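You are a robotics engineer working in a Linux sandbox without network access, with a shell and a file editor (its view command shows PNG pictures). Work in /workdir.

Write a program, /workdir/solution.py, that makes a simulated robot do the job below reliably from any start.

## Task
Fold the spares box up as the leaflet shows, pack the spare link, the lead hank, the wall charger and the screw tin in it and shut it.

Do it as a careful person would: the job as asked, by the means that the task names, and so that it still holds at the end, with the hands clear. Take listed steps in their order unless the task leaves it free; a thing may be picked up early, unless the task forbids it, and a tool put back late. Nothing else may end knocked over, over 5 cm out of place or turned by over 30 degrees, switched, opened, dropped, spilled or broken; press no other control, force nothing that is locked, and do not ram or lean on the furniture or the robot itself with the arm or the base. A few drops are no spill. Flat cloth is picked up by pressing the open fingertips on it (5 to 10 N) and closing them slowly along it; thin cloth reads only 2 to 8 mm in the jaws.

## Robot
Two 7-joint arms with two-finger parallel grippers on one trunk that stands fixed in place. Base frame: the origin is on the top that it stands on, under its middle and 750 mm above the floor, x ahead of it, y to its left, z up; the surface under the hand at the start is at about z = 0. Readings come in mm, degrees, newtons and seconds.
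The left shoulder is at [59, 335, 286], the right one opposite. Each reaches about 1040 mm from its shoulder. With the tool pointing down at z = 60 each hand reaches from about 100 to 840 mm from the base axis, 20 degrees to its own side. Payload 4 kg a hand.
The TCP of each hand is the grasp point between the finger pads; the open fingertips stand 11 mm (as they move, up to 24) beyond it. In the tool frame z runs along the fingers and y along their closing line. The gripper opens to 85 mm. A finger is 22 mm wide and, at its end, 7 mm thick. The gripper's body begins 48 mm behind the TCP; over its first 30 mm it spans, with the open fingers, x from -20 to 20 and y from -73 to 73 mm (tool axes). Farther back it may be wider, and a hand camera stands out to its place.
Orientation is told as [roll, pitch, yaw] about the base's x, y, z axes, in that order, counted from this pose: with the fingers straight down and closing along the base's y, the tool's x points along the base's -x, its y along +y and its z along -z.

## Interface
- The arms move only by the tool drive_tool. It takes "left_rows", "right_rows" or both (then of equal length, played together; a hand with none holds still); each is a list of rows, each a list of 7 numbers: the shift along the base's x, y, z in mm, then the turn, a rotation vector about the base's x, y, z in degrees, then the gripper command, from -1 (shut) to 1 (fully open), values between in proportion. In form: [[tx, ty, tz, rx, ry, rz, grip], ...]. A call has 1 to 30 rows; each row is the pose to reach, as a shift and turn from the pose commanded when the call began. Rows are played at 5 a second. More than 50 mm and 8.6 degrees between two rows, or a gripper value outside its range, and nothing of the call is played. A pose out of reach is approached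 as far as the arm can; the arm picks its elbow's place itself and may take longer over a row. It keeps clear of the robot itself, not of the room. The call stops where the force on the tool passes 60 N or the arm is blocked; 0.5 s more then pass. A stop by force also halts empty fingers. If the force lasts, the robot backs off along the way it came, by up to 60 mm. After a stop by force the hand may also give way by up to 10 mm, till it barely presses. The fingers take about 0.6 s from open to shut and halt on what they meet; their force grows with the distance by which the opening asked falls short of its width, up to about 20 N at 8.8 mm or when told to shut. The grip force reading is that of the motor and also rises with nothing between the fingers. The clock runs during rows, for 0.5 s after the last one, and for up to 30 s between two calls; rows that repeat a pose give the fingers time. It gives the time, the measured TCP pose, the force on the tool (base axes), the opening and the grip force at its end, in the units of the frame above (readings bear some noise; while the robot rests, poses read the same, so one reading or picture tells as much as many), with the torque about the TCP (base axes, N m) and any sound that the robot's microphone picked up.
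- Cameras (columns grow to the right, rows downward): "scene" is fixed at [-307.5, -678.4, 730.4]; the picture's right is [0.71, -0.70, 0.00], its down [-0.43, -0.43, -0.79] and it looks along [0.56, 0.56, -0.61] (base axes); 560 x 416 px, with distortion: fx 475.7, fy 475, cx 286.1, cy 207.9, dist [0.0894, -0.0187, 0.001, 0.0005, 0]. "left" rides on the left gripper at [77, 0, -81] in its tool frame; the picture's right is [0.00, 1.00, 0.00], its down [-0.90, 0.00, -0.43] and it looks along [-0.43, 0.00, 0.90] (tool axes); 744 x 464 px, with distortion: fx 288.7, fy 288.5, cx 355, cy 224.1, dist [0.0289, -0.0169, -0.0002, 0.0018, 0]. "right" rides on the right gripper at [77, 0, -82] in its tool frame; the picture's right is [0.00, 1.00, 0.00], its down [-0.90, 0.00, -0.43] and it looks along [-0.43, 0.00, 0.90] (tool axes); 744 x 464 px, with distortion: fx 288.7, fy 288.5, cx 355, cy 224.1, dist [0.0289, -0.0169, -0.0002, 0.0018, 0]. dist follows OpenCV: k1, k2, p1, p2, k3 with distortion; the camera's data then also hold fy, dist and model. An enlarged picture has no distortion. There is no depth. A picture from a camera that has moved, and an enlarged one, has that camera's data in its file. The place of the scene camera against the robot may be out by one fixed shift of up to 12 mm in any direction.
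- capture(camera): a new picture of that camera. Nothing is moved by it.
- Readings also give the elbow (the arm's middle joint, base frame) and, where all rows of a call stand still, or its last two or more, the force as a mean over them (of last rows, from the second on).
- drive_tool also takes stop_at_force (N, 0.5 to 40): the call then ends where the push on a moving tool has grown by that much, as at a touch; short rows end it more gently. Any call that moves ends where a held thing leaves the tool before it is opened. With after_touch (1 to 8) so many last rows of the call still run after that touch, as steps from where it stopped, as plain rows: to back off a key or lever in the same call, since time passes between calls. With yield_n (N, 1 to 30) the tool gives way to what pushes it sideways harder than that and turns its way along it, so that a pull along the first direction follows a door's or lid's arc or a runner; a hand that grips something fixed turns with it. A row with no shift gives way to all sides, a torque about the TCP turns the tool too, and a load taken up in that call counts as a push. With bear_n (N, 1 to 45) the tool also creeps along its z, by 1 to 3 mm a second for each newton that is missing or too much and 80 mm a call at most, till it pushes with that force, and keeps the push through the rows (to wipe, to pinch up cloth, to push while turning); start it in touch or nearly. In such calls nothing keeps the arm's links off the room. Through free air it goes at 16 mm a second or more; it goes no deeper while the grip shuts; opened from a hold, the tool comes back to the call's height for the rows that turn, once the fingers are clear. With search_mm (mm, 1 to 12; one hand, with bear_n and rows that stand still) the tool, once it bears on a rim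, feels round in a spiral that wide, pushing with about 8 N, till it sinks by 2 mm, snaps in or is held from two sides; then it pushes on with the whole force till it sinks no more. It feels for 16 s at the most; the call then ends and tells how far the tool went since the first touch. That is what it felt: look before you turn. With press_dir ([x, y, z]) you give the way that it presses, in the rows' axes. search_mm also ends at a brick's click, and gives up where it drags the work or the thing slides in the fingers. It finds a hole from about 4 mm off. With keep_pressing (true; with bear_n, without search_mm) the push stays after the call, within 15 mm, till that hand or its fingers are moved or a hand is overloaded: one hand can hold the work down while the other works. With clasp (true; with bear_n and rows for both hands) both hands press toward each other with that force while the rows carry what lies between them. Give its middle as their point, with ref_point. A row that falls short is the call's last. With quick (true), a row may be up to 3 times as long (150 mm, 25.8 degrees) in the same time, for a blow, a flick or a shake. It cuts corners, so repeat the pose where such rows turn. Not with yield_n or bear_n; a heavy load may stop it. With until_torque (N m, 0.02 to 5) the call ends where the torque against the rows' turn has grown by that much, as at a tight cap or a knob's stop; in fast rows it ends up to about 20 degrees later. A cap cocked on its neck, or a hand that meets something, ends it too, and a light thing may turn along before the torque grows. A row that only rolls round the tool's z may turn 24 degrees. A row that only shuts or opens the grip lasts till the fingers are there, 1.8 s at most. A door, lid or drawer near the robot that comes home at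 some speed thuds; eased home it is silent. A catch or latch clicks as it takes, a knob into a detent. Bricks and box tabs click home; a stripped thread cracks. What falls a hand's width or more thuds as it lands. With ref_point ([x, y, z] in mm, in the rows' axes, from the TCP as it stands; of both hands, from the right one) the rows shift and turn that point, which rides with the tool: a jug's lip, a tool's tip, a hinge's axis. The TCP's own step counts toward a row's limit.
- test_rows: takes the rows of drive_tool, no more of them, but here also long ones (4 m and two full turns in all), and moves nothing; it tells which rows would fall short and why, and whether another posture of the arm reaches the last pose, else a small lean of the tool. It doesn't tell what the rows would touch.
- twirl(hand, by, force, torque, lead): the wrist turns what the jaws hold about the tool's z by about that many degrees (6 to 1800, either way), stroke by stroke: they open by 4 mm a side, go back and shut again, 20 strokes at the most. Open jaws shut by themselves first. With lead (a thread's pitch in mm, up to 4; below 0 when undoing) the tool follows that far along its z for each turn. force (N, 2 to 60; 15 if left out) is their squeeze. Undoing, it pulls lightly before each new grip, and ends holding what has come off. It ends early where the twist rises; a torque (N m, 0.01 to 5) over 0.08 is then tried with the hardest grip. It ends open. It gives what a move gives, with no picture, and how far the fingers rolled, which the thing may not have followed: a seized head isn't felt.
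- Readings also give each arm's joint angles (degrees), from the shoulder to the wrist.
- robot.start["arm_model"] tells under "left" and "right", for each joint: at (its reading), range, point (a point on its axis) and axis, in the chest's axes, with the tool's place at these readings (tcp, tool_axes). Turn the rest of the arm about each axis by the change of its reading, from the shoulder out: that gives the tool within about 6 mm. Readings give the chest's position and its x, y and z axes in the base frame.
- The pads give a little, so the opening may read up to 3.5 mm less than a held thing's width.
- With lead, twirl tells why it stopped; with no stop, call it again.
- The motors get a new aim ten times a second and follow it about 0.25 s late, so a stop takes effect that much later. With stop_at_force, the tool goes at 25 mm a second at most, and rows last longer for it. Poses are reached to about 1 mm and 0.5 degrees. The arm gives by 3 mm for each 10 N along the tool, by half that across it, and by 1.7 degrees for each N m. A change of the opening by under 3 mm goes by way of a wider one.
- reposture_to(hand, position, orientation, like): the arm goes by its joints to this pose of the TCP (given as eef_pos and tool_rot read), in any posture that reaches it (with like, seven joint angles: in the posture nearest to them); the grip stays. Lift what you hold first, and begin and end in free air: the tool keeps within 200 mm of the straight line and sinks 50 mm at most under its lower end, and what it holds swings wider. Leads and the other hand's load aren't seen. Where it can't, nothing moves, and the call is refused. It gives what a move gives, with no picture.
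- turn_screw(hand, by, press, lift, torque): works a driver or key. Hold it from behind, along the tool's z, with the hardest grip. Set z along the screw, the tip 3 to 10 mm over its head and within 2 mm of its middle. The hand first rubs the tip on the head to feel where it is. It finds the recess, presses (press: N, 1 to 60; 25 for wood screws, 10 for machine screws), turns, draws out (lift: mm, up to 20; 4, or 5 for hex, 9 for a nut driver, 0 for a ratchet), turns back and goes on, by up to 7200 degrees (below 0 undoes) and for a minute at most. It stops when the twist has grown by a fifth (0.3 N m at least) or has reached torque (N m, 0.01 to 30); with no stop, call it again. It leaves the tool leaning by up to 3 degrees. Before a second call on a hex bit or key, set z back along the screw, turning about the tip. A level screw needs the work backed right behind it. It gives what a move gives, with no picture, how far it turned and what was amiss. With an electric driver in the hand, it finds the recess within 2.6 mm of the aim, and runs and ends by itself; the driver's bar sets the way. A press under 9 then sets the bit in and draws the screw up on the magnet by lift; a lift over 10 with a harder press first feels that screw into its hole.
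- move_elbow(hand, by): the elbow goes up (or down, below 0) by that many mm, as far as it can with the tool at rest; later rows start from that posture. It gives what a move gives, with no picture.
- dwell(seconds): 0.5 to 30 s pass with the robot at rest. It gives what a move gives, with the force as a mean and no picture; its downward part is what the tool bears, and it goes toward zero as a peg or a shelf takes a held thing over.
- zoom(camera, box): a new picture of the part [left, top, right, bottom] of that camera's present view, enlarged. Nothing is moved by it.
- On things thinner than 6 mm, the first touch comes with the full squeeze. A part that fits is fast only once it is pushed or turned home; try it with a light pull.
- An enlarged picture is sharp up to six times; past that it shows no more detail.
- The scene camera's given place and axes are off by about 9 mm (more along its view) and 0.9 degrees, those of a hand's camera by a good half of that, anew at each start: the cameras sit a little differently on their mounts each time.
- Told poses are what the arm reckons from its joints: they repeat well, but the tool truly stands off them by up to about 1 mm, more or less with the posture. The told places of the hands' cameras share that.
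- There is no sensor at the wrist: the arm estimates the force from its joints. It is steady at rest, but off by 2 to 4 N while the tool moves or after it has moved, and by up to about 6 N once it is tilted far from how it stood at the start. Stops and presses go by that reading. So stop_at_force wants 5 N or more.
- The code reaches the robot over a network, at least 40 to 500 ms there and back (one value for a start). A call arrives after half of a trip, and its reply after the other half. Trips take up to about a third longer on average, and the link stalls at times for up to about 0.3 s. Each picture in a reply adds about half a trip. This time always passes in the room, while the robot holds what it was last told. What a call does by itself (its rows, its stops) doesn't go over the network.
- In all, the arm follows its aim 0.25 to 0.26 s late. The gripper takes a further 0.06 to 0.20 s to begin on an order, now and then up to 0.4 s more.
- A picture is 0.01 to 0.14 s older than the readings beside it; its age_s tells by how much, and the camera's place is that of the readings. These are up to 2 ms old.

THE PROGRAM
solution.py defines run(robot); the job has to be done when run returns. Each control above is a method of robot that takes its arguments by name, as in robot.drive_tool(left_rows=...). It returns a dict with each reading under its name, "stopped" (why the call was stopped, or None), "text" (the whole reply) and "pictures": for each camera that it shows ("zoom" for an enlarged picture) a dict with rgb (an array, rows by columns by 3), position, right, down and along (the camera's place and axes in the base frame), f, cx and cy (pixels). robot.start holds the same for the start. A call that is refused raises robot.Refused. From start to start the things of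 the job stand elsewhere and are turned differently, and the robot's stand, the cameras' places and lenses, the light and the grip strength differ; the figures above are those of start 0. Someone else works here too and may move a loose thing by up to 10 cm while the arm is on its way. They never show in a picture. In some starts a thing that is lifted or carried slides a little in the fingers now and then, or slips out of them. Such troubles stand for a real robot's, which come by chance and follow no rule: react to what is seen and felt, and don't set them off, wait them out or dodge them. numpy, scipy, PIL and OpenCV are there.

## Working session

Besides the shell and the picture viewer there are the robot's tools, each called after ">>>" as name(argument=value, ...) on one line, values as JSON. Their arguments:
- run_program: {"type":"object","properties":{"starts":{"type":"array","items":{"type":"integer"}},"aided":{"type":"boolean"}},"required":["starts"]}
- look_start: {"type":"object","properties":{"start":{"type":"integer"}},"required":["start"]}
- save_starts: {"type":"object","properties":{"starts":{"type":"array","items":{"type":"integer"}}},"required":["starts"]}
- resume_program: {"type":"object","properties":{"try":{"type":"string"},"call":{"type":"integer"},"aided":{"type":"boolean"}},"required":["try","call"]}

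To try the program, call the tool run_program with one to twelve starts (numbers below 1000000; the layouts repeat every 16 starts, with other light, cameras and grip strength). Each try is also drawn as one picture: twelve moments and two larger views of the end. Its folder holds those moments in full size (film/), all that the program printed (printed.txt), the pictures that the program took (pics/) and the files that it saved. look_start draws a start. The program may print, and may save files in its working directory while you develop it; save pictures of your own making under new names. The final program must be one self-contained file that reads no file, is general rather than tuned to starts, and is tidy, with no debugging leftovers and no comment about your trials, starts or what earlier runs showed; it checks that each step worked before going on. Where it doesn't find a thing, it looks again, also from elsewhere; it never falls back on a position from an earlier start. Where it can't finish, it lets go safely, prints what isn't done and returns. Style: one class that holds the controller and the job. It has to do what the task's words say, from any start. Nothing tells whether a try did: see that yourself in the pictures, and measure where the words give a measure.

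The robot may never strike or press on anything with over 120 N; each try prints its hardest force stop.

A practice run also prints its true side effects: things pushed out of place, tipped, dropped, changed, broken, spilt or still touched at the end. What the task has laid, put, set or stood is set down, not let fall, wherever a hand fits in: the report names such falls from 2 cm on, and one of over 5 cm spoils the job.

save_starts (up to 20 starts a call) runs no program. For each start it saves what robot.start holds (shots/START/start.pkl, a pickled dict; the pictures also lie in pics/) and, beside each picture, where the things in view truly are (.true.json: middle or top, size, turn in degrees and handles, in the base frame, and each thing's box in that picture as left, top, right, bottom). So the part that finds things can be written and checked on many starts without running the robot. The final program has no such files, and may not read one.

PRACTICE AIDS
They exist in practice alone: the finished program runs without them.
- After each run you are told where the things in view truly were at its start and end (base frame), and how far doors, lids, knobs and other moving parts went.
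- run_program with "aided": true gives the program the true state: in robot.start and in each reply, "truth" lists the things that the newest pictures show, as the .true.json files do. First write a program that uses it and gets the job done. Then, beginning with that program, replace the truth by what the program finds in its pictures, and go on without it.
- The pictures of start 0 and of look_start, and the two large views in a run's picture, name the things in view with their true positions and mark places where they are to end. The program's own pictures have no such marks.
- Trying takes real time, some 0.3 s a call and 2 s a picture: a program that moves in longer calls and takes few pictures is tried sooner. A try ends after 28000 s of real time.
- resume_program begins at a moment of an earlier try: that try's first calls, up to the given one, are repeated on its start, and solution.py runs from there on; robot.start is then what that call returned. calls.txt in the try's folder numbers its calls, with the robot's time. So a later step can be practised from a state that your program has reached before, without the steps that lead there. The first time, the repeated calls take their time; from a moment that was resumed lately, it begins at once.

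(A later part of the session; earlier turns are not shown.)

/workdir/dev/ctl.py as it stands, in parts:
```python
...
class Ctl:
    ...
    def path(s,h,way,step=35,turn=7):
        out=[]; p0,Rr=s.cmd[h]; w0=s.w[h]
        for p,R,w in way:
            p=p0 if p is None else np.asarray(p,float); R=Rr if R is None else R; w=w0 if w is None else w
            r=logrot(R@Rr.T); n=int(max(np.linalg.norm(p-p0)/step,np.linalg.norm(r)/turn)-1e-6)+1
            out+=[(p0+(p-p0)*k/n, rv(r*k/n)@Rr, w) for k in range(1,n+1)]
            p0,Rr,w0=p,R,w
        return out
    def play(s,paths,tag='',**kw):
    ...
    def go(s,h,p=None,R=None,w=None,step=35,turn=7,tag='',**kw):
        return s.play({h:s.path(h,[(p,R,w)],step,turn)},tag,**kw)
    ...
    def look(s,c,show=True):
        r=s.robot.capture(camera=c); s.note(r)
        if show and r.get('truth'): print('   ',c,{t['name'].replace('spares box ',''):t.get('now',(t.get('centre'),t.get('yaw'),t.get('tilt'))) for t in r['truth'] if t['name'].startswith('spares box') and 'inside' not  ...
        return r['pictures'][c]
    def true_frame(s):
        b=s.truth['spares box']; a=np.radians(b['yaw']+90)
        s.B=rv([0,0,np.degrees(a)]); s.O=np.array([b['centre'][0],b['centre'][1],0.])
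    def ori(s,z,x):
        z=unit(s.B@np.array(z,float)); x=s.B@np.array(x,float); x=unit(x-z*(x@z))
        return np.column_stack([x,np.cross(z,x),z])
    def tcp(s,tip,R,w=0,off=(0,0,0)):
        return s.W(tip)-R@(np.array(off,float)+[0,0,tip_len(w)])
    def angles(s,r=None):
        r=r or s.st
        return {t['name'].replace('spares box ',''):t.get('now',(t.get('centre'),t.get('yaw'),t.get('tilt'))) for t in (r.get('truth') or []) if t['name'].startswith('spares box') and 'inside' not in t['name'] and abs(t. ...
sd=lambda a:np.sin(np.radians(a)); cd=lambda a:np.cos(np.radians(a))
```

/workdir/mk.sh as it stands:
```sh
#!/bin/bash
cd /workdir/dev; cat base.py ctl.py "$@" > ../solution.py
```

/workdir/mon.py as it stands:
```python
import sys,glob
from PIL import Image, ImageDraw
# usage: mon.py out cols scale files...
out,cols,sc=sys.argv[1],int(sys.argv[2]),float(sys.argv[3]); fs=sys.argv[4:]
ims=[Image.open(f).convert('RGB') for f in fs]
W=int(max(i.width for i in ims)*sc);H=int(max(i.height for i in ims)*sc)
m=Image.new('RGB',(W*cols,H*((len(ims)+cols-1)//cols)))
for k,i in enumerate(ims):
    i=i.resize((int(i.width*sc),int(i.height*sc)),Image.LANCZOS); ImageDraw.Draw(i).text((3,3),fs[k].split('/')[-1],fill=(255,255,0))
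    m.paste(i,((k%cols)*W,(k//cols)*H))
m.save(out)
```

>>> run_program(starts=[9], aided=true)

```text
start 9: the program ran to its end; ended at 36 s after 34 calls; force stops 0; side effects: spares is still touched; picture: runs/007_start9/film.png
truly, at the start (base frame, mm): spares box middle [200.0, -16.0, 2.0], turned -96.0 degrees; spare link middle [132.0, 222.0, 8.0], turned 3.0 degrees; spares box inside top [201.0, -16.0, 3.0], turned -96.0 degrees; lead hank middle [270.0, 171.0, 11.0], turned -3.0 degrees; wall charger middle [55.0, -198.0, 11.0], turned -120.0 degrees; screw tin middle [130.0, -263.0, 9.0], turned -68.0 degrees; box leaflet middle [368.0, -372.0, 133.0], turned -87.0 degrees; spares box right lid wing middle [357.0, -139.0, 2.0], turned to 0.0 degrees (shut 90.0, open 0.0); spares box left lid wing middle [379.0, 72.0, 2.0], turned to 0.0 degrees (shut 90.0, open 0.0); spares box left back ear middle [296.0, 90.0, 2.0], turned to 0.0 degrees (shut 90.0, open 0.0); spares box right back ear middle [272.0, -140.0, 2.0], turned to 0.0 degrees (shut 90.0, open 0.0); spares box lid flap middle [441.0, -41.0, 2.0], turned to 0.0 degrees (shut 90.0, open 0.0); spares box lid middle [365.0, -33.0, 2.0], turned to -0.0 degrees (shut 90.0, open 0.0); spares box back wall middle [285.0, -25.0, 2.0], turned to -0.0 degrees (shut 90.0, open 0.0); spares box left side middle [212.0, 99.0, 2.0], turned to 0.0 degrees (shut 90.0, open 0.0); spares box right side middle [188.0, -131.0, 2.0], turned to 0.0 degrees (shut 90.0, open 0.0)
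truly, at the end (base frame, mm): spares box middle [200.0, -16.0, 2.0], turned -96.0 degrees; spare link middle [132.0, 222.0, 8.0], turned 3.0 degrees; spares box inside top [201.0, -16.0, 3.0], turned -96.0 degrees; lead hank middle [270.0, 171.0, 11.0], turned -3.0 degrees; wall charger middle [55.0, -198.0, 11.0], turned -120.0 degrees; screw tin middle [130.0, -263.0, 9.0], turned -68.0 degrees; spares box left side middle [212.0, 99.0, 2.0], turned to 0.0 degrees (shut 90.0, open 0.0); spares box left back ear middle [296.0, 90.0, 2.0], turned to 0.1 degrees (shut 90.0, open 0.0); spares box back wall middle [285.0, -25.0, 2.0], turned to 0.1 degrees (shut 90.0, open 0.0); spares box right side middle [188.0, -131.0, 2.0], turned to 0.1 degrees (shut 90.0, open 0.0); spares box right back ear middle [272.0, -140.0, 2.0], turned to 0.1 degrees (shut 90.0, open 0.0); spares box left front ear middle [125.0, 108.0, 2.0], turned to -0.0 degrees (shut 90.0, open 0.0); spares box lid middle [365.0, -33.0, 2.0], turned to -0.0 degrees (shut 90.0, open 0.0); spares box left lid wing middle [378.0, 72.0, 2.0], turned to -0.0 degrees (shut 90.0, open 0.0); spares box front wall middle [114.0, -7.0, 2.0], turned to -0.0 degrees (shut 90.0, open 0.0); spares box right lid wing middle [357.0, -139.0, 2.0], turned to -0.0 degrees (shut 90.0, open 0.0)
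truly, parts that move: spares box right lid wing turns from 90 (shut) to 0 (open) degrees: 0 at the start, 0 to 0 on the way, -0 at the end; spares box left lid wing turns from 90 (shut) to 0 (open) degrees: 0 at the start, 0 to 0 on the way, -0 at the end; spares box left back ear turns from 90 (shut) to 0 (open) degrees: 0 at the start, 0 to 0.1 on the way, 0.1 at the end; spares box right back ear turns from 90 (shut) to 0 (open) degrees: 0 at the start, 0 to 0.1 on the way, 0.1 at the end; spares box lid flap turns from 90 (shut) to 0 (open) degrees: 0 at the start, 0 to 0 on the way, 0 at the end; spares box lid turns from 90 (shut) to 0 (open) degrees: -0 at the start, -0 to -0 on the way, -0 at the end; spares box back wall turns from 90 (shut) to 0 (open) degrees: -0 at the start, -0 to 0.1 on the way, 0.1 at the end; spares box left side turns from 90 (shut) to 0 (open) degrees: 0 at the start, 0 to 0 on the way, 0 at the end
1 -0.5] F[-0.5  0.5  0. ] w0.0 g31.1 
  16.7 z0 | l p[ 40.  146.   23.4] e[-0.  -0.  -0.7] F[-0.6  0.8  0.1] w0.0 g30.9 
  17.6 z-1 | l p[ 40.4 145.8  23.3] e[ 0.4 -0.2  0.2] F[0.5 0.7 2.3] w0.0 g30.9 
  18.5 z-2 | l p[ 40.4 145.8  23.3] e[ 0.4 -0.2  1.2] F[0.3 0.7 6.5] w0.0 g31.4 
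  19.4  | l p[ 40.1 145.9  24.3] e[ 0.1 -0.1 -0.3] F[-0.4  0.1 -0.8] w0.0 g30.5 
  20.4 v143.0 | l p[ 40.  142.3  24.6] e[ 0.  -0.7 -0. ] F[-0.6  0.  -0.6] w0.0 g31.1 
  21.3 v142.0 | l p[ 39.6 141.8  24.6] e[-0.4 -0.2 -0. ] F[-0.   0.3 -0.5] w0.0 g30.6 
  22.2 v141.0 | l p[ 40.  140.7  24.8] e[ 0.  -0.3  0.2] F[0.3 1.6 0.8] w0.0 g30.8 
  23.2 v140.0 | l p[ 39.9 140.6  24.8] e[-0.1  0.6  0.2] F[0.5 1.8 1.2] w0.0 g31.1 
  24.1 v139.5 | l p[ 39.9 140.2  24.8] e[-0.1  0.7  0.2] F[-0.2  3.4  3. ] w0.0 g31.4 
  25.6 a4 | l p[ 39.8 139.4  26.7] e[-0.2  0.  -0.4] F[-0.4  0.6 -1.2] w0.0 g30.7 
{'spares box': ([200.0, -16.0, 2.0], -96.0, 0)}
  26.7 a8 | l p[ 40.4 138.9  29.6] e[ 0.4 -0.3 -0. ] F[-0.7 -0.1 -1. ] w0.0 g30.7 
{'spares box': ([200.0, -16.0, 2.0], -96.0, 0)}
  27.8 a12 | l p[ 39.9 139.1  31.9] e[-0.1  0.4 -0.2] F[-0.4 -0.  -0.5] w0.0 g31.0 
{'spares box': ([200.0, -16.0, 2.0], -96.0, 0)}
  29.0 a16 | l p[ 40.1 137.6  33.8] e[ 0.1 -0.5 -0.7] F[-0.8  0.2  0. ] w0.0 g31.2 
{'spares box': ([200.0, -16.0, 2.0], -96.0, 0)}
  30.1 a20 | l p[ 39.8 136.7  36.9] e[-0.2 -0.6 -0. ] F[-0.1 -0.   0.2] w0.0 g31.4 
{'spares box': ([200.0, -16.0, 2.0], -96.0, 0)}
  31.2 a30 | l p[ 40.4 134.5  39. ] e[ 0.4 -0.2 -0. ] F[-0.3  0.2  0. ] w0.0 g30.8 
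{'spares box': ([200.0, -16.0, 2.0], -96.0, 0)}
  32.5 a40 | l p[ 40.8 130.7  42.7] e[ 0.8 -0.4 -0.4] F[ 0.   0.6 -0.3] w0.0 g30.9 
{'spares box': ([200.0, -16.0, 2.0], -96.0, 0)}
  33.9 a50 | l p[ 39.9 126.   46.4] e[-0.1 -0.7 -0.3] F[0.3 0.1 0.3] w0.0 g30.9 
{'spares box': ([200.0, -16.0, 2.0], -96.0, 0)}
  35.2 a60 | l p[ 40.1 120.7  49.3] e[ 0.1 -0.8 -0.3] F[-0.4  1.3  0.1] w0.0 g31.0 
{'spares box': ([200.0, -16.0, 2.0], -96.0, 0)}
    scene {'spares box': ([200.0, -16.0, 2.0], -96.0, 0), 'left side': 0.0, 'left back ear': 0.1, 'back wall': 0.1, 'right side': 0.1, 'right back ear': 0.1, 'left front ear': -0.0, 'lid': -0.0, 'left lid wing': -0.0, 'front wall': -0.0, 'right lid wing': -0.0}
    right {'spares box': ([200.0, -16.0, 2.0], -96.0, 0), 'left side': 0.0, 'left back ear': 0.1, 'back wall': 0.1, 'right side': 0.1, 'right back ear': 0.1, 'left front ear': -0.0, 'lid': -0.0, 'left lid wing': -0.0, 'front wall': -0.0, 'right lid wing': -0.0}
```

```bash
cd /workdir; head -24 runs/007_start9/printed.txt | cut -c1-200
```

```text
   3.8  | r p[ 40.4 -51.1  39.3] e[ 0.4 -1.1  0.2] F[1.1 0.4 0.4] w0.0 g32.1 | l p[ 39.7 146.   31.9] e[-0.3  0.  -0.2] F[-0.3  0.5 -0.5] w0.0 g30.6 
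   5.5 z6 | r p[ 40.3 -50.   30. ] e[ 0.3  0.  -0.1] F[ 1.   0.1 -1. ] w0.0 g32.5 
   6.4 z4 | r p[ 40.5 -49.8  28.5] e[0.5 0.2 0.4] F[-0.  -0.6  0.1] w0.0 g31.9 
   7.4 z3 | r p[ 40.3 -49.8  27.4] e[0.3 0.2 0.3] F[ 0.   0.5 -0.4] w0.0 g31.8 
   8.3 z2 | r p[ 40.7 -49.6  27.1] e[0.7 0.4 1. ] F[0.4 0.  1.5] w0.0 g29.2 
   9.2 z1 | r p[ 40.6 -49.6  27.1] e[0.6 0.4 2. ] F[-0.4 -0.5  5.6] w0.0 g29.7 
  10.2 z0 | r p[ 40.6 -49.6  27. ] e[0.6 0.4 2.9] F[-0.8 -0.9  8.5] w0.0 g29.6 
  11.1 z-1 | r p[ 40.6 -49.6  27. ] e[0.6 0.4 3.9] F[-0.9 -0.9  8.4] w0.0 g29.9 
  12.0 z-2 | r p[ 40.6 -49.6  26.9] e[0.6 0.4 4.8] F[-0.8 -1.2 11.1] w0.0 g30.1 
  13.0 z-3 | r p[ 40.6 -49.6  26.9] e[0.6 0.4 5.8] F[-0.9 -1.2 14.2] w0.0 g30.0 
  13.9 z3 | l p[ 39.9 146.2  26.6] e[-0.1  0.2 -0.5] F[-0.4 -0.   0.5] w0.0 g30.8 
  14.8 z2 | l p[ 39.9 145.7  25.6] e[-0.1 -0.3 -0.5] F[-0.3  0.2  0.3] w0.0 g30.7 
  15.8 z1 | l p[ 40.  145.9  24.6] e[-0.  -0.1 -0.5] F[-0.5  0.5  0. ] w0.0 g31.1 
  16.7 z0 | l p[ 40.  146.   23.4] e[-0.  -0.  -0.7] F[-0.6  0.8  0.1] w0.0 g30.9 
  17.6 z-1 | l p[ 40.4 145.8  23.3] e[ 0.4 -0.2  0.2] F[0.5 0.7 2.3] w0.0 g30.9 
  18.5 z-2 | l p[ 40.4 145.8  23.3] e[ 0.4 -0.2  1.2] F[0.3 0.7 6.5] w0.0 g31.4 
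  19.4  | l p[ 40.1 145.9  24.3] e[ 0.1 -0.1 -0.3] F[-0.4  0.1 -0.8] w0.0 g30.5 
  20.4 v143.0 | l p[ 40.  142.3  24.6] e[ 0.  -0.7 -0. ] F[-0.6  0.  -0.6] w0.0 g31.1 
  21.3 v142.0 | l p[ 39.6 141.8  24.6] e[-0.4 -0.2 -0. ] F[-0.   0.3 -0.5] w0.0 g30.6 
  22.2 v141.0 | l p[ 40.  140.7  24.8] e[ 0.  -0.3  0.2] F[0.3 1.6 0.8] w0.0 g30.8 
  23.2 v140.0 | l p[ 39.9 140.6  24.8] e[-0.1  0.6  0.2] F[0.5 1.8 1.2] w0.0 g31.1 
  24.1 v139.5 | l p[ 39.9 140.2  24.8] e[-0.1  0.7  0.2] F[-0.2  3.4  3. ] w0.0 g31.4 
  25.6 a4 | l p[ 39.8 139.4  26.7] e[-0.2  0.  -0.4] F[-0.4  0.6 -1.2] w0.0 g30.7 
{'spares box': ([200.0, -16.0, 2.0], -96.0, 0)}
```

```bash
cd /workdir; cat > dev/e2.py <<'EOF'
def run(robot):
    c=Ctl(robot); c.true_frame()
    t=5; w=50
    Rr=c.ori([0,0,-1],[-1,0,0]); Rl=c.ori([0,-sd(t),-cd(t)],[-1,0,0])
    U=50
    L=lambda v,z:c.tcp([U,v,z],Rl,w,[0,w/2,0])
    c.play({'right':c.path('right',[(c.tcp([U-10,-50,150],Rr),Rr,0),(c.tcp([U-10,-50,15],Rr),Rr,0)]),'left':c.path('left',[(L(142,100),Rl,w),(L(142,8),Rl,w)])})
    c.go('right',c.tcp([U-10,-50,-5],Rr),step=5)
    for z in (2,1,0,-1):
        c.go('left',L(142,z),tag='z%d'%z)
    c.go('left',L(142,0.5))
    for v in (136,135,134,133,132,131):
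        c.go('left',L(v,0.5),tag='v%.1f'%v)
    p=c.look('left',0)
    robot.zoom(camera='left',box=[330,220,490,320])
    for a in (4,8,12,16,20,30,40,50,60):
        c.go('left',L(96.5+35*cd(a),0.5+36*sd(a)*(1 if a<30 else 0.8)),step=2,tag='a%d'%a); print(c.angles())
    c.look('left')
EOF
./mk.sh e2.py
```

```text
(no output)
```

>>> run_program(starts=[9], aided=true)

```text
start 9: the program ran to its end; ended at 27 s after 25 calls; force stops 0; side effects: spares is still touched; picture: runs/008_start9/film.png
truly, at the start (base frame, mm): spares box middle [200.0, -16.0, 2.0], turned -96.0 degrees; spare link middle [132.0, 222.0, 8.0], turned 3.0 degrees; spares box inside top [201.0, -16.0, 3.0], turned -96.0 degrees; lead hank middle [270.0, 171.0, 11.0], turned -3.0 degrees; wall charger middle [55.0, -198.0, 11.0], turned -120.0 degrees; screw tin middle [130.0, -263.0, 9.0], turned -68.0 degrees; box leaflet middle [368.0, -372.0, 133.0], turned -87.0 degrees; spares box right lid wing middle [357.0, -139.0, 2.0], turned to 0.0 degrees (shut 90.0, open 0.0); spares box left lid wing middle [379.0, 72.0, 2.0], turned to 0.0 degrees (shut 90.0, open 0.0); spares box left back ear middle [296.0, 90.0, 2.0], turned to 0.0 degrees (shut 90.0, open 0.0); spares box right back ear middle [272.0, -140.0, 2.0], turned to 0.0 degrees (shut 90.0, open 0.0); spares box lid flap middle [441.0, -41.0, 2.0], turned to 0.0 degrees (shut 90.0, open 0.0); spares box lid middle [365.0, -33.0, 2.0], turned to -0.0 degrees (shut 90.0, open 0.0); spares box back wall middle [285.0, -25.0, 2.0], turned to -0.0 degrees (shut 90.0, open 0.0); spares box left side middle [212.0, 99.0, 2.0], turned to 0.0 degrees (shut 90.0, open 0.0); spares box right side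 middle [188.0, -131.0, 2.0], turned to 0.0 degrees (shut 90.0, open 0.0)
truly, at the end (base frame, mm): spares box middle [200.0, -16.0, 2.0], turned -96.0 degrees; spare link middle [132.0, 222.0, 8.0], turned 3.0 degrees; spares box inside top [201.0, -16.0, 3.0], turned -96.0 degrees; lead hank middle [270.0, 171.0, 11.0], turned -3.0 degrees; wall charger middle [55.0, -198.0, 11.0], turned -120.0 degrees; screw tin middle [130.0, -263.0, 9.0], turned -68.0 degrees; spares box left back ear middle [296.0, 90.0, 2.0], turned to 0.2 degrees (shut 90.0, open 0.0); spares box back wall middle [285.0, -25.0, 2.0], turned to 0.1 degrees (shut 90.0, open 0.0); spares box left side middle [212.0, 99.0, 2.0], turned to 0.0 degrees (shut 90.0, open 0.0); spares box right side middle [188.0, -131.0, 2.0], turned to 0.1 degrees (shut 90.0, open 0.0); spares box right back ear middle [272.0, -139.0, 2.0], turned to 0.1 degrees (shut 90.0, open 0.0); spares box left lid wing middle [379.0, 72.0, 2.0], turned to -0.0 degrees (shut 90.0, open 0.0); spares box lid middle [365.0, -33.0, 2.0], turned to -0.0 degrees (shut 90.0, open 0.0); spares box front wall middle [114.0, -7.0, 2.0], turned to -0.0 degrees (shut 90.0, open 0.0); spares box right lid wing middle [357.0, -139.0, 2.0], turned to -0.0 degrees (shut 90.0, open 0.0); spares box right front ear middle [102.0, -122.0, 2.0], turned to -0.0 degrees (shut 90.0, open 0.0)
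truly, parts that move: spares box right lid wing turns from 90 (shut) to 0 (open) degrees: 0 at the start, 0 to 0 on the way, -0 at the end; spares box left lid wing turns from 90 (shut) to 0 (open) degrees: 0 at the start, 0 to 0 on the way, -0 at the end; spares box left back ear turns from 90 (shut) to 0 (open) degrees: 0 at the start, 0 to 0.2 on the way, 0.2 at the end; spares box right back ear turns from 90 (shut) to 0 (open) degrees: 0 at the start, 0 to 0.1 on the way, 0.1 at the end; spares box lid flap turns from 90 (shut) to 0 (open) degrees: 0 at the start, 0 to 0 on the way, 0 at the end; spares box lid turns from 90 (shut) to 0 (open) degrees: -0 at the start, -0 to -0 on the way, -0 at the end; spares box back wall turns from 90 (shut) to 0 (open) degrees: -0 at the start, -0 to 0.1 on the way, 0.1 at the end; spares box left side turns from 90 (shut) to 0 (open) degrees: 0 at the start, -0.1 to 0 on the way, 0 at the end
 l p[ 49.2 118.6  31.2] e[-0.8 -0.3  0.1] F[0.4 0.2 0.2] w50.4 g0.1 
   4.7  | r p[ 40.  -50.6  26.7] e[ 0.  -0.6  7.6] F[ 0.5 -3.9 20.1] w0.0 g29.6 
   5.6 z2 | l p[ 49.9 118.6  24.8] e[-0.1 -0.4 -0.3] F[-0.1  0.6  0.5] w50.4 g0.0 
   6.5 z1 | l p[ 49.9 118.6  24.3] e[-0.1 -0.4  0.2] F[-0.2  0.5  0.4] w50.4 g0.1 
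   7.5 z0 | l p[ 49.9 118.6  23.1] e[-0.1 -0.4 -0. ] F[-0.2  0.7  0.5] w50.4 g0.1 
   8.4 z-1 | l p[ 50.2 118.4  22.8] e[ 0.2 -0.5  0.7] F[0.9 0.6 2.8] w50.4 g0.1 
   9.3  | l p[ 49.8 118.8  23.5] e[-0.2 -0.2 -0.1] F[-0.2  0.6  0.8] w50.4 g0.1 
  10.3 v136.0 | l p[ 49.4 112.6  23.8] e[-0.6 -0.3  0.2] F[0.9 2.3 1.3] w50.4 g0.1 
  11.2 v135.0 | l p[ 50.4 112.2  24. ] e[0.4 0.3 0.4] F[0.1 1.1 1.2] w50.4 g0.0 
  12.1 v134.0 | l p[ 50.1 110.5  24.4] e[ 0.1 -0.4  0.8] F[-0.4  3.   3.4] w50.4 g0.9 
  13.0 v133.0 | l p[ 50.2 110.   24.6] e[0.2 0.1 1. ] F[-0.  4.  5.] w50.9 g1.8 
  13.9 v132.0 | l p[ 50.  109.6  24.9] e[0.  0.7 1.3] F[-0.4  4.2  5. ] w50.9 g2.1 
  14.9 v131.0 | l p[ 50.  109.4  24.8] e[0.  1.5 1.2] F[-0.6  4.9  6.5] w50.9 g2.6 
  16.7 a4 | l p[ 50.3 107.1  25.6] e[ 0.3 -1.2 -0.5] F[-0.6  1.6  1.1] w50.4 g0.0 
{'spares box': ([200.0, -16.0, 2.0], -96.0, 0)}
  17.8 a8 | l p[ 49.9 108.1  28.6] e[-0.1  0.  -0. ] F[-0.6  0.4  0. ] w50.4 g0.0 
{'spares box': ([200.0, -16.0, 2.0], -96.0, 0)}
  19.0 a12 | l p[ 50.3 107.5  31.1] e[ 0.3 -0.2 -0. ] F[-0.9  0.5 -0.5] w50.4 g0.1 
{'spares box': ([200.0, -16.0, 2.0], -96.0, 0)}
  20.1 a16 | l p[ 49.8 106.4  33.2] e[-0.2 -0.7 -0.4] F[-0.5  0.5 -0.7] w50.4 g0.0 
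{'spares box': ([200.0, -16.0, 2.0], -96.0, 0)}
  21.3 a20 | l p[ 50.6 106.2  35.3] e[ 0.6 -0.1 -0.6] F[-0.7  0.3 -0.2] w50.4 g0.0 
{'spares box': ([200.0, -16.0, 2.0], -96.0, 0)}
  22.4 a30 | l p[ 49.9 103.2  37.6] e[-0.1 -0.6 -0.4] F[-0.5  1.4 -0.4] w50.4 g0.0 
{'spares box': ([200.0, -16.0, 2.0], -96.0, 0)}
  23.7 a40 | l p[49.9 99.9 42.6] e[-0.1 -0.4  0.5] F[-0.5  0.7 -0.8] w50.4 g0.1 
{'spares box': ([200.0, -16.0, 2.0], -96.0, 0)}
  25.1 a50 | l p[49.8 94.9 45.2] e[-0.2 -1.  -0.5] F[-0.7  0.9 -0.2] w50.4 g0.0 
{'spares box': ([200.0, -16.0, 2.0], -96.0, 0)}
  26.4 a60 | l p[50.3 90.3 48.6] e[ 0.3 -0.7  0. ] F[-0.2  0.8 -0.6] w50.4 g0.1 
{'spares box': ([200.0, -16.0, 2.0], -96.0, 0)}
    left {'spares box': ([200.0, -16.0, 2.0], -96.0, 0), 'left back ear': 0.2, 'back wall': 0.1, 'left side': 0.0, 'right side': 0.1, 'right back ear': 0.1, 'left lid wing': -0.0, 'lid': -0.0, 'front wall': -0.0, 'right lid wing': -0.0, 'left front ear': -0.0}
```

```bash
cd /workdir; head -12 runs/008_start9/printed.txt | cut -c1-200; python3 mon.py /tmp/a.png 2 1 $(ls runs/008_start9/pics/*.png | tail -3)
```

```text
   3.2  | r p[ 39.3 -50.   39.6] e[-0.7  0.   0.5] F[ 0.6 -0.5 -0.1] w0.0 g32.2 | l p[ 49.2 118.6  31.2] e[-0.8 -0.3  0.1] F[0.4 0.2 0.2] w50.4 g0.1 
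   4.7  | r p[ 40.  -50.6  26.7] e[ 0.  -0.6  7.6] F[ 0.5 -3.9 20.1] w0.0 g29.6 
   5.6 z2 | l p[ 49.9 118.6  24.8] e[-0.1 -0.4 -0.3] F[-0.1  0.6  0.5] w50.4 g0.0 
   6.5 z1 | l p[ 49.9 118.6  24.3] e[-0.1 -0.4  0.2] F[-0.2  0.5  0.4] w50.4 g0.1 
   7.5 z0 | l p[ 49.9 118.6  23.1] e[-0.1 -0.4 -0. ] F[-0.2  0.7  0.5] w50.4 g0.1 
   8.4 z-1 | l p[ 50.2 118.4  22.8] e[ 0.2 -0.5  0.7] F[0.9 0.6 2.8] w50.4 g0.1 
   9.3  | l p[ 49.8 118.8  23.5] e[-0.2 -0.2 -0.1] F[-0.2  0.6  0.8] w50.4 g0.1 
  10.3 v136.0 | l p[ 49.4 112.6  23.8] e[-0.6 -0.3  0.2] F[0.9 2.3 1.3] w50.4 g0.1 
  11.2 v135.0 | l p[ 50.4 112.2  24. ] e[0.4 0.3 0.4] F[0.1 1.1 1.2] w50.4 g0.0 
  12.1 v134.0 | l p[ 50.1 110.5  24.4] e[ 0.1 -0.4  0.8] F[-0.4  3.   3.4] w50.4 g0.9 
  13.0 v133.0 | l p[ 50.2 110.   24.6] e[0.2 0.1 1. ] F[-0.  4.  5.] w50.9 g1.8 
  13.9 v132.0 | l p[ 50.  109.6  24.9] e[0.  0.7 1.3] F[-0.4  4.2  5. ] w50.9 g2.1 
```

View /tmp/a.png

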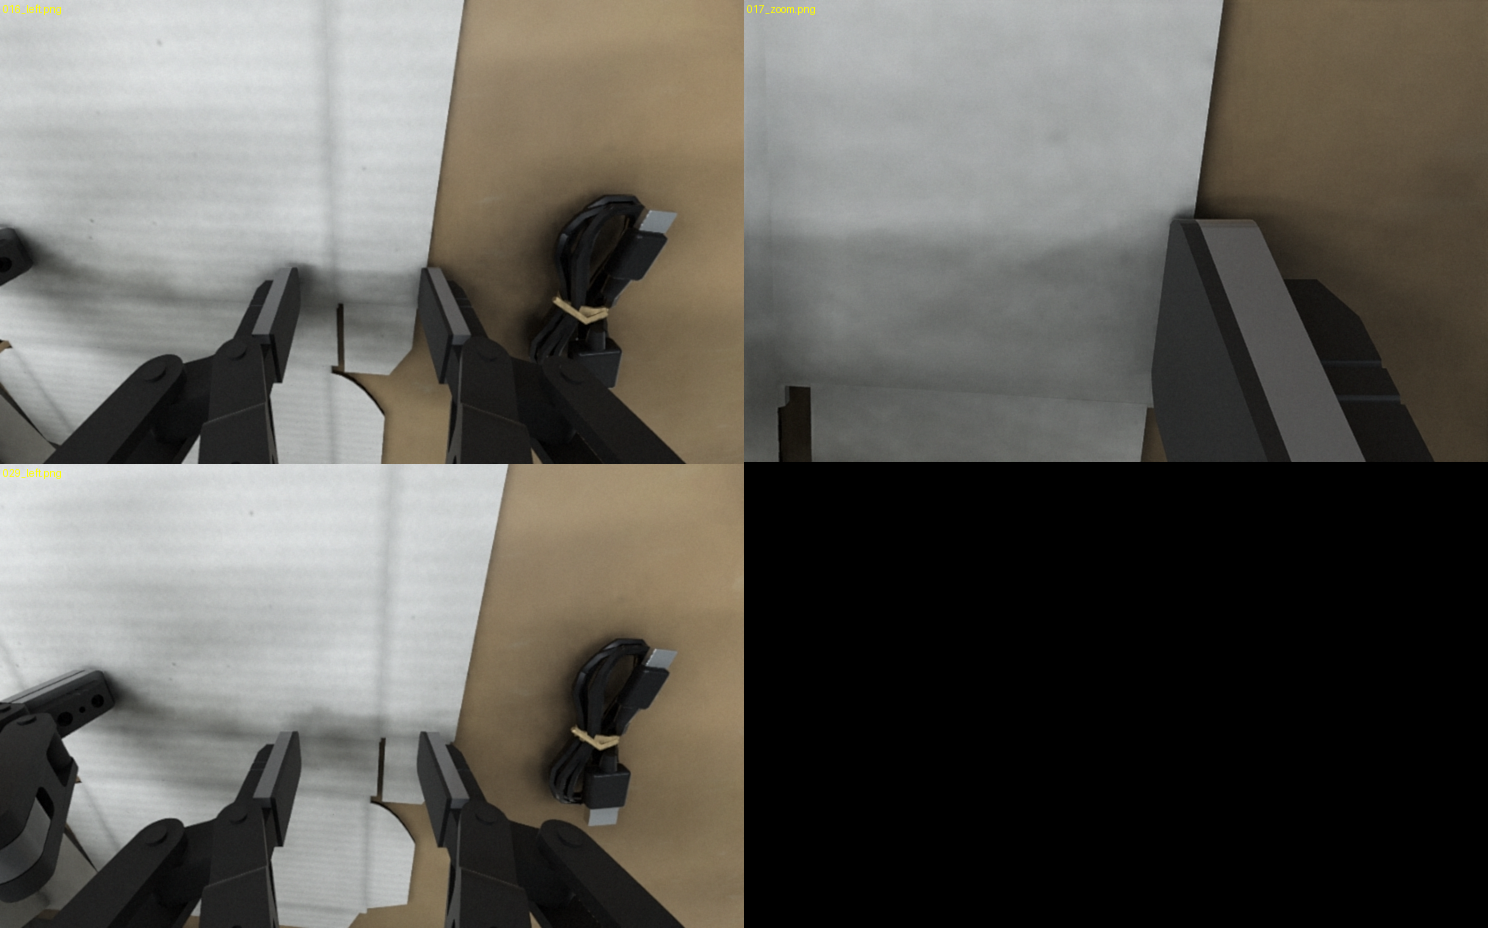

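```bash
cd /workdir; cat > dev/e2.py <<'EOF'
def run(robot):
    c=Ctl(robot); c.true_frame()
    Rr=c.ori([0,0,-1],[-1,0,0])
    U=50
    c.play({'right':c.path('right',[(c.tcp([U-10,-50,150],Rr),Rr,0),(c.tcp([U-10,-50,15],Rr),Rr,0)])})
    c.go('right',c.tcp([U-10,-50,-7],Rr),step=5)
    for name,t,w,x in (('pad4',4,60,[-1,0,0]),('pad12',12,50,[-1,0,0]),('side0',0,0,[0,-1,0])):
        print('=====',name)
        Rl=c.ori([0,-sd(t),-cd(t)],x)
        off=[0,w/2,0] if w else [11,0,0]
        L=lambda v,z:c.tcp([U,v,z],Rl,w,off)
        c.play({'left':c.path('left',[(L(142,60),Rl,w),(L(142,8),Rl,w)])})
        z0=7.5*sd(t)-1.2
        c.go('left',L(142,z0),step=3)
        for v in (138,136,135,134,133,132,130.5):
            c.go('left',L(v,z0),tag='v%.1f'%v)
        p=c.look('left',0)
        for a in (2,4,6,9,12,20):
            c.go('left',L(96.5+34*cd(a),z0+36*sd(a)*(1 if a<30 else 0.8)),step=2,tag='a%d'%a); print(c.angles())
        if c.angles().get('left side',0)>5: break
    c.look('left')
EOF
./mk.sh e2.py
```

```text
(no output)
```

>>> run_program(starts=[9], aided=true)

```text
start 9: the program ran to its end; ended at 23 s after 19 calls; force stops 0; side effects: spares is still touched; spares left side is still touched; picture: runs/009_start9/film.png
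truly, at the start (base frame, mm): spares box middle [200.0, -16.0, 2.0], turned -96.0 degrees; spare link middle [132.0, 222.0, 8.0], turned 3.0 degrees; spares box inside top [201.0, -16.0, 3.0], turned -96.0 degrees; lead hank middle [270.0, 171.0, 11.0], turned -3.0 degrees; wall charger middle [55.0, -198.0, 11.0], turned -120.0 degrees; screw tin middle [130.0, -263.0, 9.0], turned -68.0 degrees; box leaflet middle [368.0, -372.0, 133.0], turned -87.0 degrees; spares box right lid wing middle [357.0, -139.0, 2.0], turned to 0.0 degrees (shut 90.0, open 0.0); spares box left lid wing middle [379.0, 72.0, 2.0], turned to 0.0 degrees (shut 90.0, open 0.0); spares box left back ear middle [296.0, 90.0, 2.0], turned to 0.0 degrees (shut 90.0, open 0.0); spares box right back ear middle [272.0, -140.0, 2.0], turned to 0.0 degrees (shut 90.0, open 0.0); spares box lid flap middle [441.0, -41.0, 2.0], turned to 0.0 degrees (shut 90.0, open 0.0); spares box lid middle [365.0, -33.0, 2.0], turned to -0.0 degrees (shut 90.0, open 0.0); spares box back wall middle [285.0, -25.0, 2.0], turned to -0.0 degrees (shut 90.0, open 0.0); spares box left side middle [212.0, 99.0, 2.0], turned to 0.0 degrees (shut 90.0, open 0.0); spares box right side middle [188.0, -131.0, 2.0], turned to 0.0 degrees (shut 90.0, open 0.0)
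truly, at the end (base frame, mm): spares box middle [200.0, -16.0, 2.0], turned -96.0 degrees; spare link middle [132.0, 222.0, 8.0], turned 3.0 degrees; spares box inside top [201.0, -16.0, 3.0], turned -96.0 degrees; lead hank middle [270.0, 171.0, 11.0], turned -3.0 degrees; wall charger middle [55.0, -198.0, 11.0], turned -120.0 degrees; screw tin middle [130.0, -263.0, 9.0], turned -68.0 degrees; spares box left back ear middle [296.0, 89.0, 6.0], turned to 0.1 degrees (shut 90.0, open 0.0); spares box left side middle [211.0, 98.0, 6.0], turned to 14.4 degrees (shut 90.0, open 0.0); spares box back wall middle [285.0, -25.0, 2.0], turned to 0.2 degrees (shut 90.0, open 0.0); spares box right side middle [188.0, -131.0, 2.0], turned to 0.2 degrees (shut 90.0, open 0.0); spares box right back ear middle [272.0, -140.0, 2.0], turned to 0.2 degrees (shut 90.0, open 0.0); spares box left lid wing middle [378.0, 72.0, 2.0], turned to -0.0 degrees (shut 90.0, open 0.0); spares box lid middle [365.0, -33.0, 2.0], turned to -0.0 degrees (shut 90.0, open 0.0); spares box front wall middle [114.0, -7.0, 2.0], turned to -0.0 degrees (shut 90.0, open 0.0); spares box left front ear middle [125.0, 107.0, 6.0], turned to -0.0 degrees (shut 90.0, open 0.0); spares box right lid wing middle [357.0, -139.0, 2.0], turned to -0.0 degrees (shut 90.0, open 0.0)
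truly, parts that move: spares box right lid wing turns from 90 (shut) to 0 (open) degrees: 0 at the start, 0 to 0 on the way, -0 at the end; spares box left lid wing turns from 90 (shut) to 0 (open) degrees: 0 at the start, 0 to 0 on the way, -0 at the end; spares box left back ear turns from 90 (shut) to 0 (open) degrees: 0 at the start, 0 to 0.1 on the way, 0.1 at the end; spares box right back ear turns from 90 (shut) to 0 (open) degrees: 0 at the start, 0 to 0.2 on the way, 0.2 at the end; spares box lid flap turns from 90 (shut) to 0 (open) degrees: 0 at the start, 0 to 0 on the way, 0 at the end; spares box lid turns from 90 (shut) to 0 (open) degrees: -0 at the start, -0 to -0 on the way, -0 at the end; spares box back wall turns from 90 (shut) to 0 (open) degrees: -0 at the start, -0 to 0.2 on the way, 0.2 at the end; spares box left side turns from 90 (shut) to 0 (open) degrees: 0 at the start, 0 to 14.4 on the way, 14.4 at the end
   3.2  | r p[ 39.3 -49.6  39.2] e[-0.7  0.4  0.1] F[ 0.3 -0.7 -0.2] w0.0 g32.0 
   4.9  | r p[ 40.2 -50.3  26.6] e[ 0.2 -0.3  9.5] F[-0.1 -4.8 26.8] w0.0 g30.0 
===== pad4
   7.9  | l p[ 49.5 113.4  28.5] e[-0.5  0.  -0.5] F[0.9 0.4 0.4] w60.5 g0.2 
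   9.2  | l p[ 49.9 113.2  20.4] e[-0.1 -0.2  0.1] F[-0.5 -1.1  3.6] w60.5 g0.2 
  10.1 v138.0 | l p[ 50.  110.3  20.5] e[0.  0.9 0.2] F[0.9 3.  4.5] w60.8 g2.0 
  11.1 v136.0 | l p[ 50.1 107.5  20.4] e[0.1 0.1 0.1] F[-0.4  1.3  2.4] w60.5 g0.4 
  12.0 v135.0 | l p[ 50.3 107.1  20.3] e[ 0.3  0.7 -0. ] F[1.  2.2 4.1] w60.8 g1.3 
  12.9 v134.0 | l p[ 50.1 105.6  20.5] e[0.1 0.2 0.2] F[-0.1  3.1  3.7] w60.8 g1.5 
  13.8 v133.0 | l p[ 50.1 105.5  20.5] e[0.1 1.1 0.2] F[1.5 4.3 2.2] w60.8 g2.1 
  14.8 v132.0 | l p[ 50.1 105.5  20.5] e[0.1 2.1 0.2] F[1.3 4.4 2. ] w60.8 g1.9 
  15.7 v130.5 | l p[ 50.2 105.2  20.3] e[ 0.2  3.3 -0. ] F[1.4 6.7 2.2] w61.1 g3.6 
  17.0 a2 | l p[ 50.2 105.2  20.7] e[ 0.2  3.3 -0.9] F[1.6 6.6 0.2] w61.1 g3.8 
{'spares box': ([200.0, -16.0, 2.0], -96.0, 0)}
  17.9 a4 | l p[ 50.1 105.4  22. ] e[ 0.1  3.6 -0.8] F[ 1.1  6.  -1. ] w61.1 g3.3 
{'spares box': ([200.0, -16.0, 2.0], -96.0, 0), 'left side': 2.5}
  18.9 a6 | l p[ 50.2 105.4  22.9] e[ 0.2  3.7 -1.2] F[ 1.3  6.1 -1.7] w61.1 g3.2 
{'spares box': ([200.0, -16.0, 2.0], -96.0, 0), 'left side': 4.2}
  19.9 a9 | l p[ 50.2 105.1  24.9] e[ 0.2  3.6 -1.1] F[ 1.1  5.7 -2.6] w61.1 g3.1 
{'spares box': ([200.0, -16.0, 2.0], -96.0, 0), 'left side': 7.0}
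  20.9 a12 | l p[ 50.2 104.7  26.4] e[ 0.2  3.6 -1.4] F[ 1.3  5.6 -3.2] w61.1 g2.5 
{'spares box': ([200.0, -16.0, 2.0], -96.0, 0), 'left side': 9.4}
  22.2 a20 | l p[ 49.9 103.7  30.4] e[-0.1  3.8 -2.2] F[-0.   6.7 -3.8] w61.1 g3.5 
{'spares box': ([200.0, -16.0, 2.0], -96.0, 0), 'left side': 14.4}
    left {'spares box': ([200.0, -16.0, 2.0], -96.0, 0), 'left back ear': 0.1, 'left side': 14.4, 'back wall': 0.2, 'right side': 0.2, 'right back ear': 0.2, 'left lid wing': -0.0, 'lid': -0.0, 'front wall': -0.0, 'left front ear': -0.0, 'right lid wing': -0.0}
```

```bash
cd /workdir; grep -v '^{.spares box.: ([^)]*)}' runs/009_start9/printed.txt | cut -c1-200
```

```text
   3.2  | r p[ 39.3 -49.6  39.2] e[-0.7  0.4  0.1] F[ 0.3 -0.7 -0.2] w0.0 g32.0 
   4.9  | r p[ 40.2 -50.3  26.6] e[ 0.2 -0.3  9.5] F[-0.1 -4.8 26.8] w0.0 g30.0 
===== pad4
   7.9  | l p[ 49.5 113.4  28.5] e[-0.5  0.  -0.5] F[0.9 0.4 0.4] w60.5 g0.2 
   9.2  | l p[ 49.9 113.2  20.4] e[-0.1 -0.2  0.1] F[-0.5 -1.1  3.6] w60.5 g0.2 
  10.1 v138.0 | l p[ 50.  110.3  20.5] e[0.  0.9 0.2] F[0.9 3.  4.5] w60.8 g2.0 
  11.1 v136.0 | l p[ 50.1 107.5  20.4] e[0.1 0.1 0.1] F[-0.4  1.3  2.4] w60.5 g0.4 
  12.0 v135.0 | l p[ 50.3 107.1  20.3] e[ 0.3  0.7 -0. ] F[1.  2.2 4.1] w60.8 g1.3 
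  12.9 v134.0 | l p[ 50.1 105.6  20.5] e[0.1 0.2 0.2] F[-0.1  3.1  3.7] w60.8 g1.5 
  13.8 v133.0 | l p[ 50.1 105.5  20.5] e[0.1 1.1 0.2] F[1.5 4.3 2.2] w60.8 g2.1 
  14.8 v132.0 | l p[ 50.1 105.5  20.5] e[0.1 2.1 0.2] F[1.3 4.4 2. ] w60.8 g1.9 
  15.7 v130.5 | l p[ 50.2 105.2  20.3] e[ 0.2  3.3 -0. ] F[1.4 6.7 2.2] w61.1 g3.6 
  17.0 a2 | l p[ 50.2 105.2  20.7] e[ 0.2  3.3 -0.9] F[1.6 6.6 0.2] w61.1 g3.8 
  17.9 a4 | l p[ 50.1 105.4  22. ] e[ 0.1  3.6 -0.8] F[ 1.1  6.  -1. ] w61.1 g3.3 
{'spares box': ([200.0, -16.0, 2.0], -96.0, 0), 'left side': 2.5}
  18.9 a6 | l p[ 50.2 105.4  22.9] e[ 0.2  3.7 -1.2] F[ 1.3  6.1 -1.7] w61.1 g3.2 
{'spares box': ([200.0, -16.0, 2.0], -96.0, 0), 'left side': 4.2}
  19.9 a9 | l p[ 50.2 105.1  24.9] e[ 0.2  3.6 -1.1] F[ 1.1  5.7 -2.6] w61.1 g3.1 
{'spares box': ([200.0, -16.0, 2.0], -96.0, 0), 'left side': 7.0}
  20.9 a12 | l p[ 50.2 104.7  26.4] e[ 0.2  3.6 -1.4] F[ 1.3  5.6 -3.2] w61.1 g2.5 
{'spares box': ([200.0, -16.0, 2.0], -96.0, 0), 'left side': 9.4}
  22.2 a20 | l p[ 49.9 103.7  30.4] e[-0.1  3.8 -2.2] F[-0.   6.7 -3.8] w61.1 g3.5 
{'spares box': ([200.0, -16.0, 2.0], -96.0, 0), 'left side': 14.4}
    left {'spares box': ([200.0, -16.0, 2.0], -96.0, 0), 'left back ear': 0.1, 'left side': 14.4, 'back wall': 0.2, 'right side': 0.2, 'right back ear': 0.2, 'left lid wing': -0.0, 'lid': -0.0, 'front
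```

```bash
cd /workdir; cat > dev/e2.py <<'EOF'
def run(robot):
    c=Ctl(robot); c.true_frame()
    Rr=c.ori([0,0,-1],[-1,0,0])
    U=50
    c.play({'right':c.path('right',[(c.tcp([U-10,-75,150],Rr),Rr,0),(c.tcp([U-10,-75,15],Rr),Rr,0)])})
    c.go('right',c.tcp([U-10,-75,-7],Rr),step=5)
    t,w=4,60
    Rl=c.ori([0,-sd(t),-cd(t)],[-1,0,0]); off=[0,w/2,0]
    L=lambda v,z:c.tcp([U,v,z],Rl,w,off)
    c.play({'left':c.path('left',[(L(142,60),Rl,w),(L(142,8),Rl,w)])})
    z0=7.5*sd(t)-1.2
    c.go('left',L(138,z0),step=3)
    c.go('left',L(129,z0),step=2)
    c.look('left',0)
    c.play({'left':[(L(96.5+32.5*cd(a),z0+36*sd(a)),Rl,w) for a in (3,6,10,15,20,25,30,35,40)]}); print(c.angles())
    def pt(a):
        if a<=90: return L(96.5+37*cd(a)+1.5*sd(a), min(25,37*sd(a)-5))
        return L(96.5+27*cd(a)+1.5*sd(a),1.5+27*sd(a)-1.5*cd(a))
    prev=45
    for a in (60,90,120,150,170):
        for b in list(range(prev,a,15))+[a]:
            c.play({'left':c.path('left',[(pt(b),Rl,w)],step=4)},tag='b%d'%b); print('      ',c.angles().get('left side'))
        for b in range(a-10,max(a-90,10),-10):
            old=c.angles().get('left side')
            c.play({'left':c.path('left',[(pt(b),Rl,w)],step=4)},tag='back%d'%b); print('      ',c.angles().get('left side'))
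            prev=b
            if old-c.angles().get('left side')<2: break
        print('dwell',c.angles(robot.dwell(seconds=5)))
    print('dwell',c.angles(robot.dwell(seconds=30)))
    c.look('left')
EOF
./mk.sh e2.py
```

```text
(no output)
```

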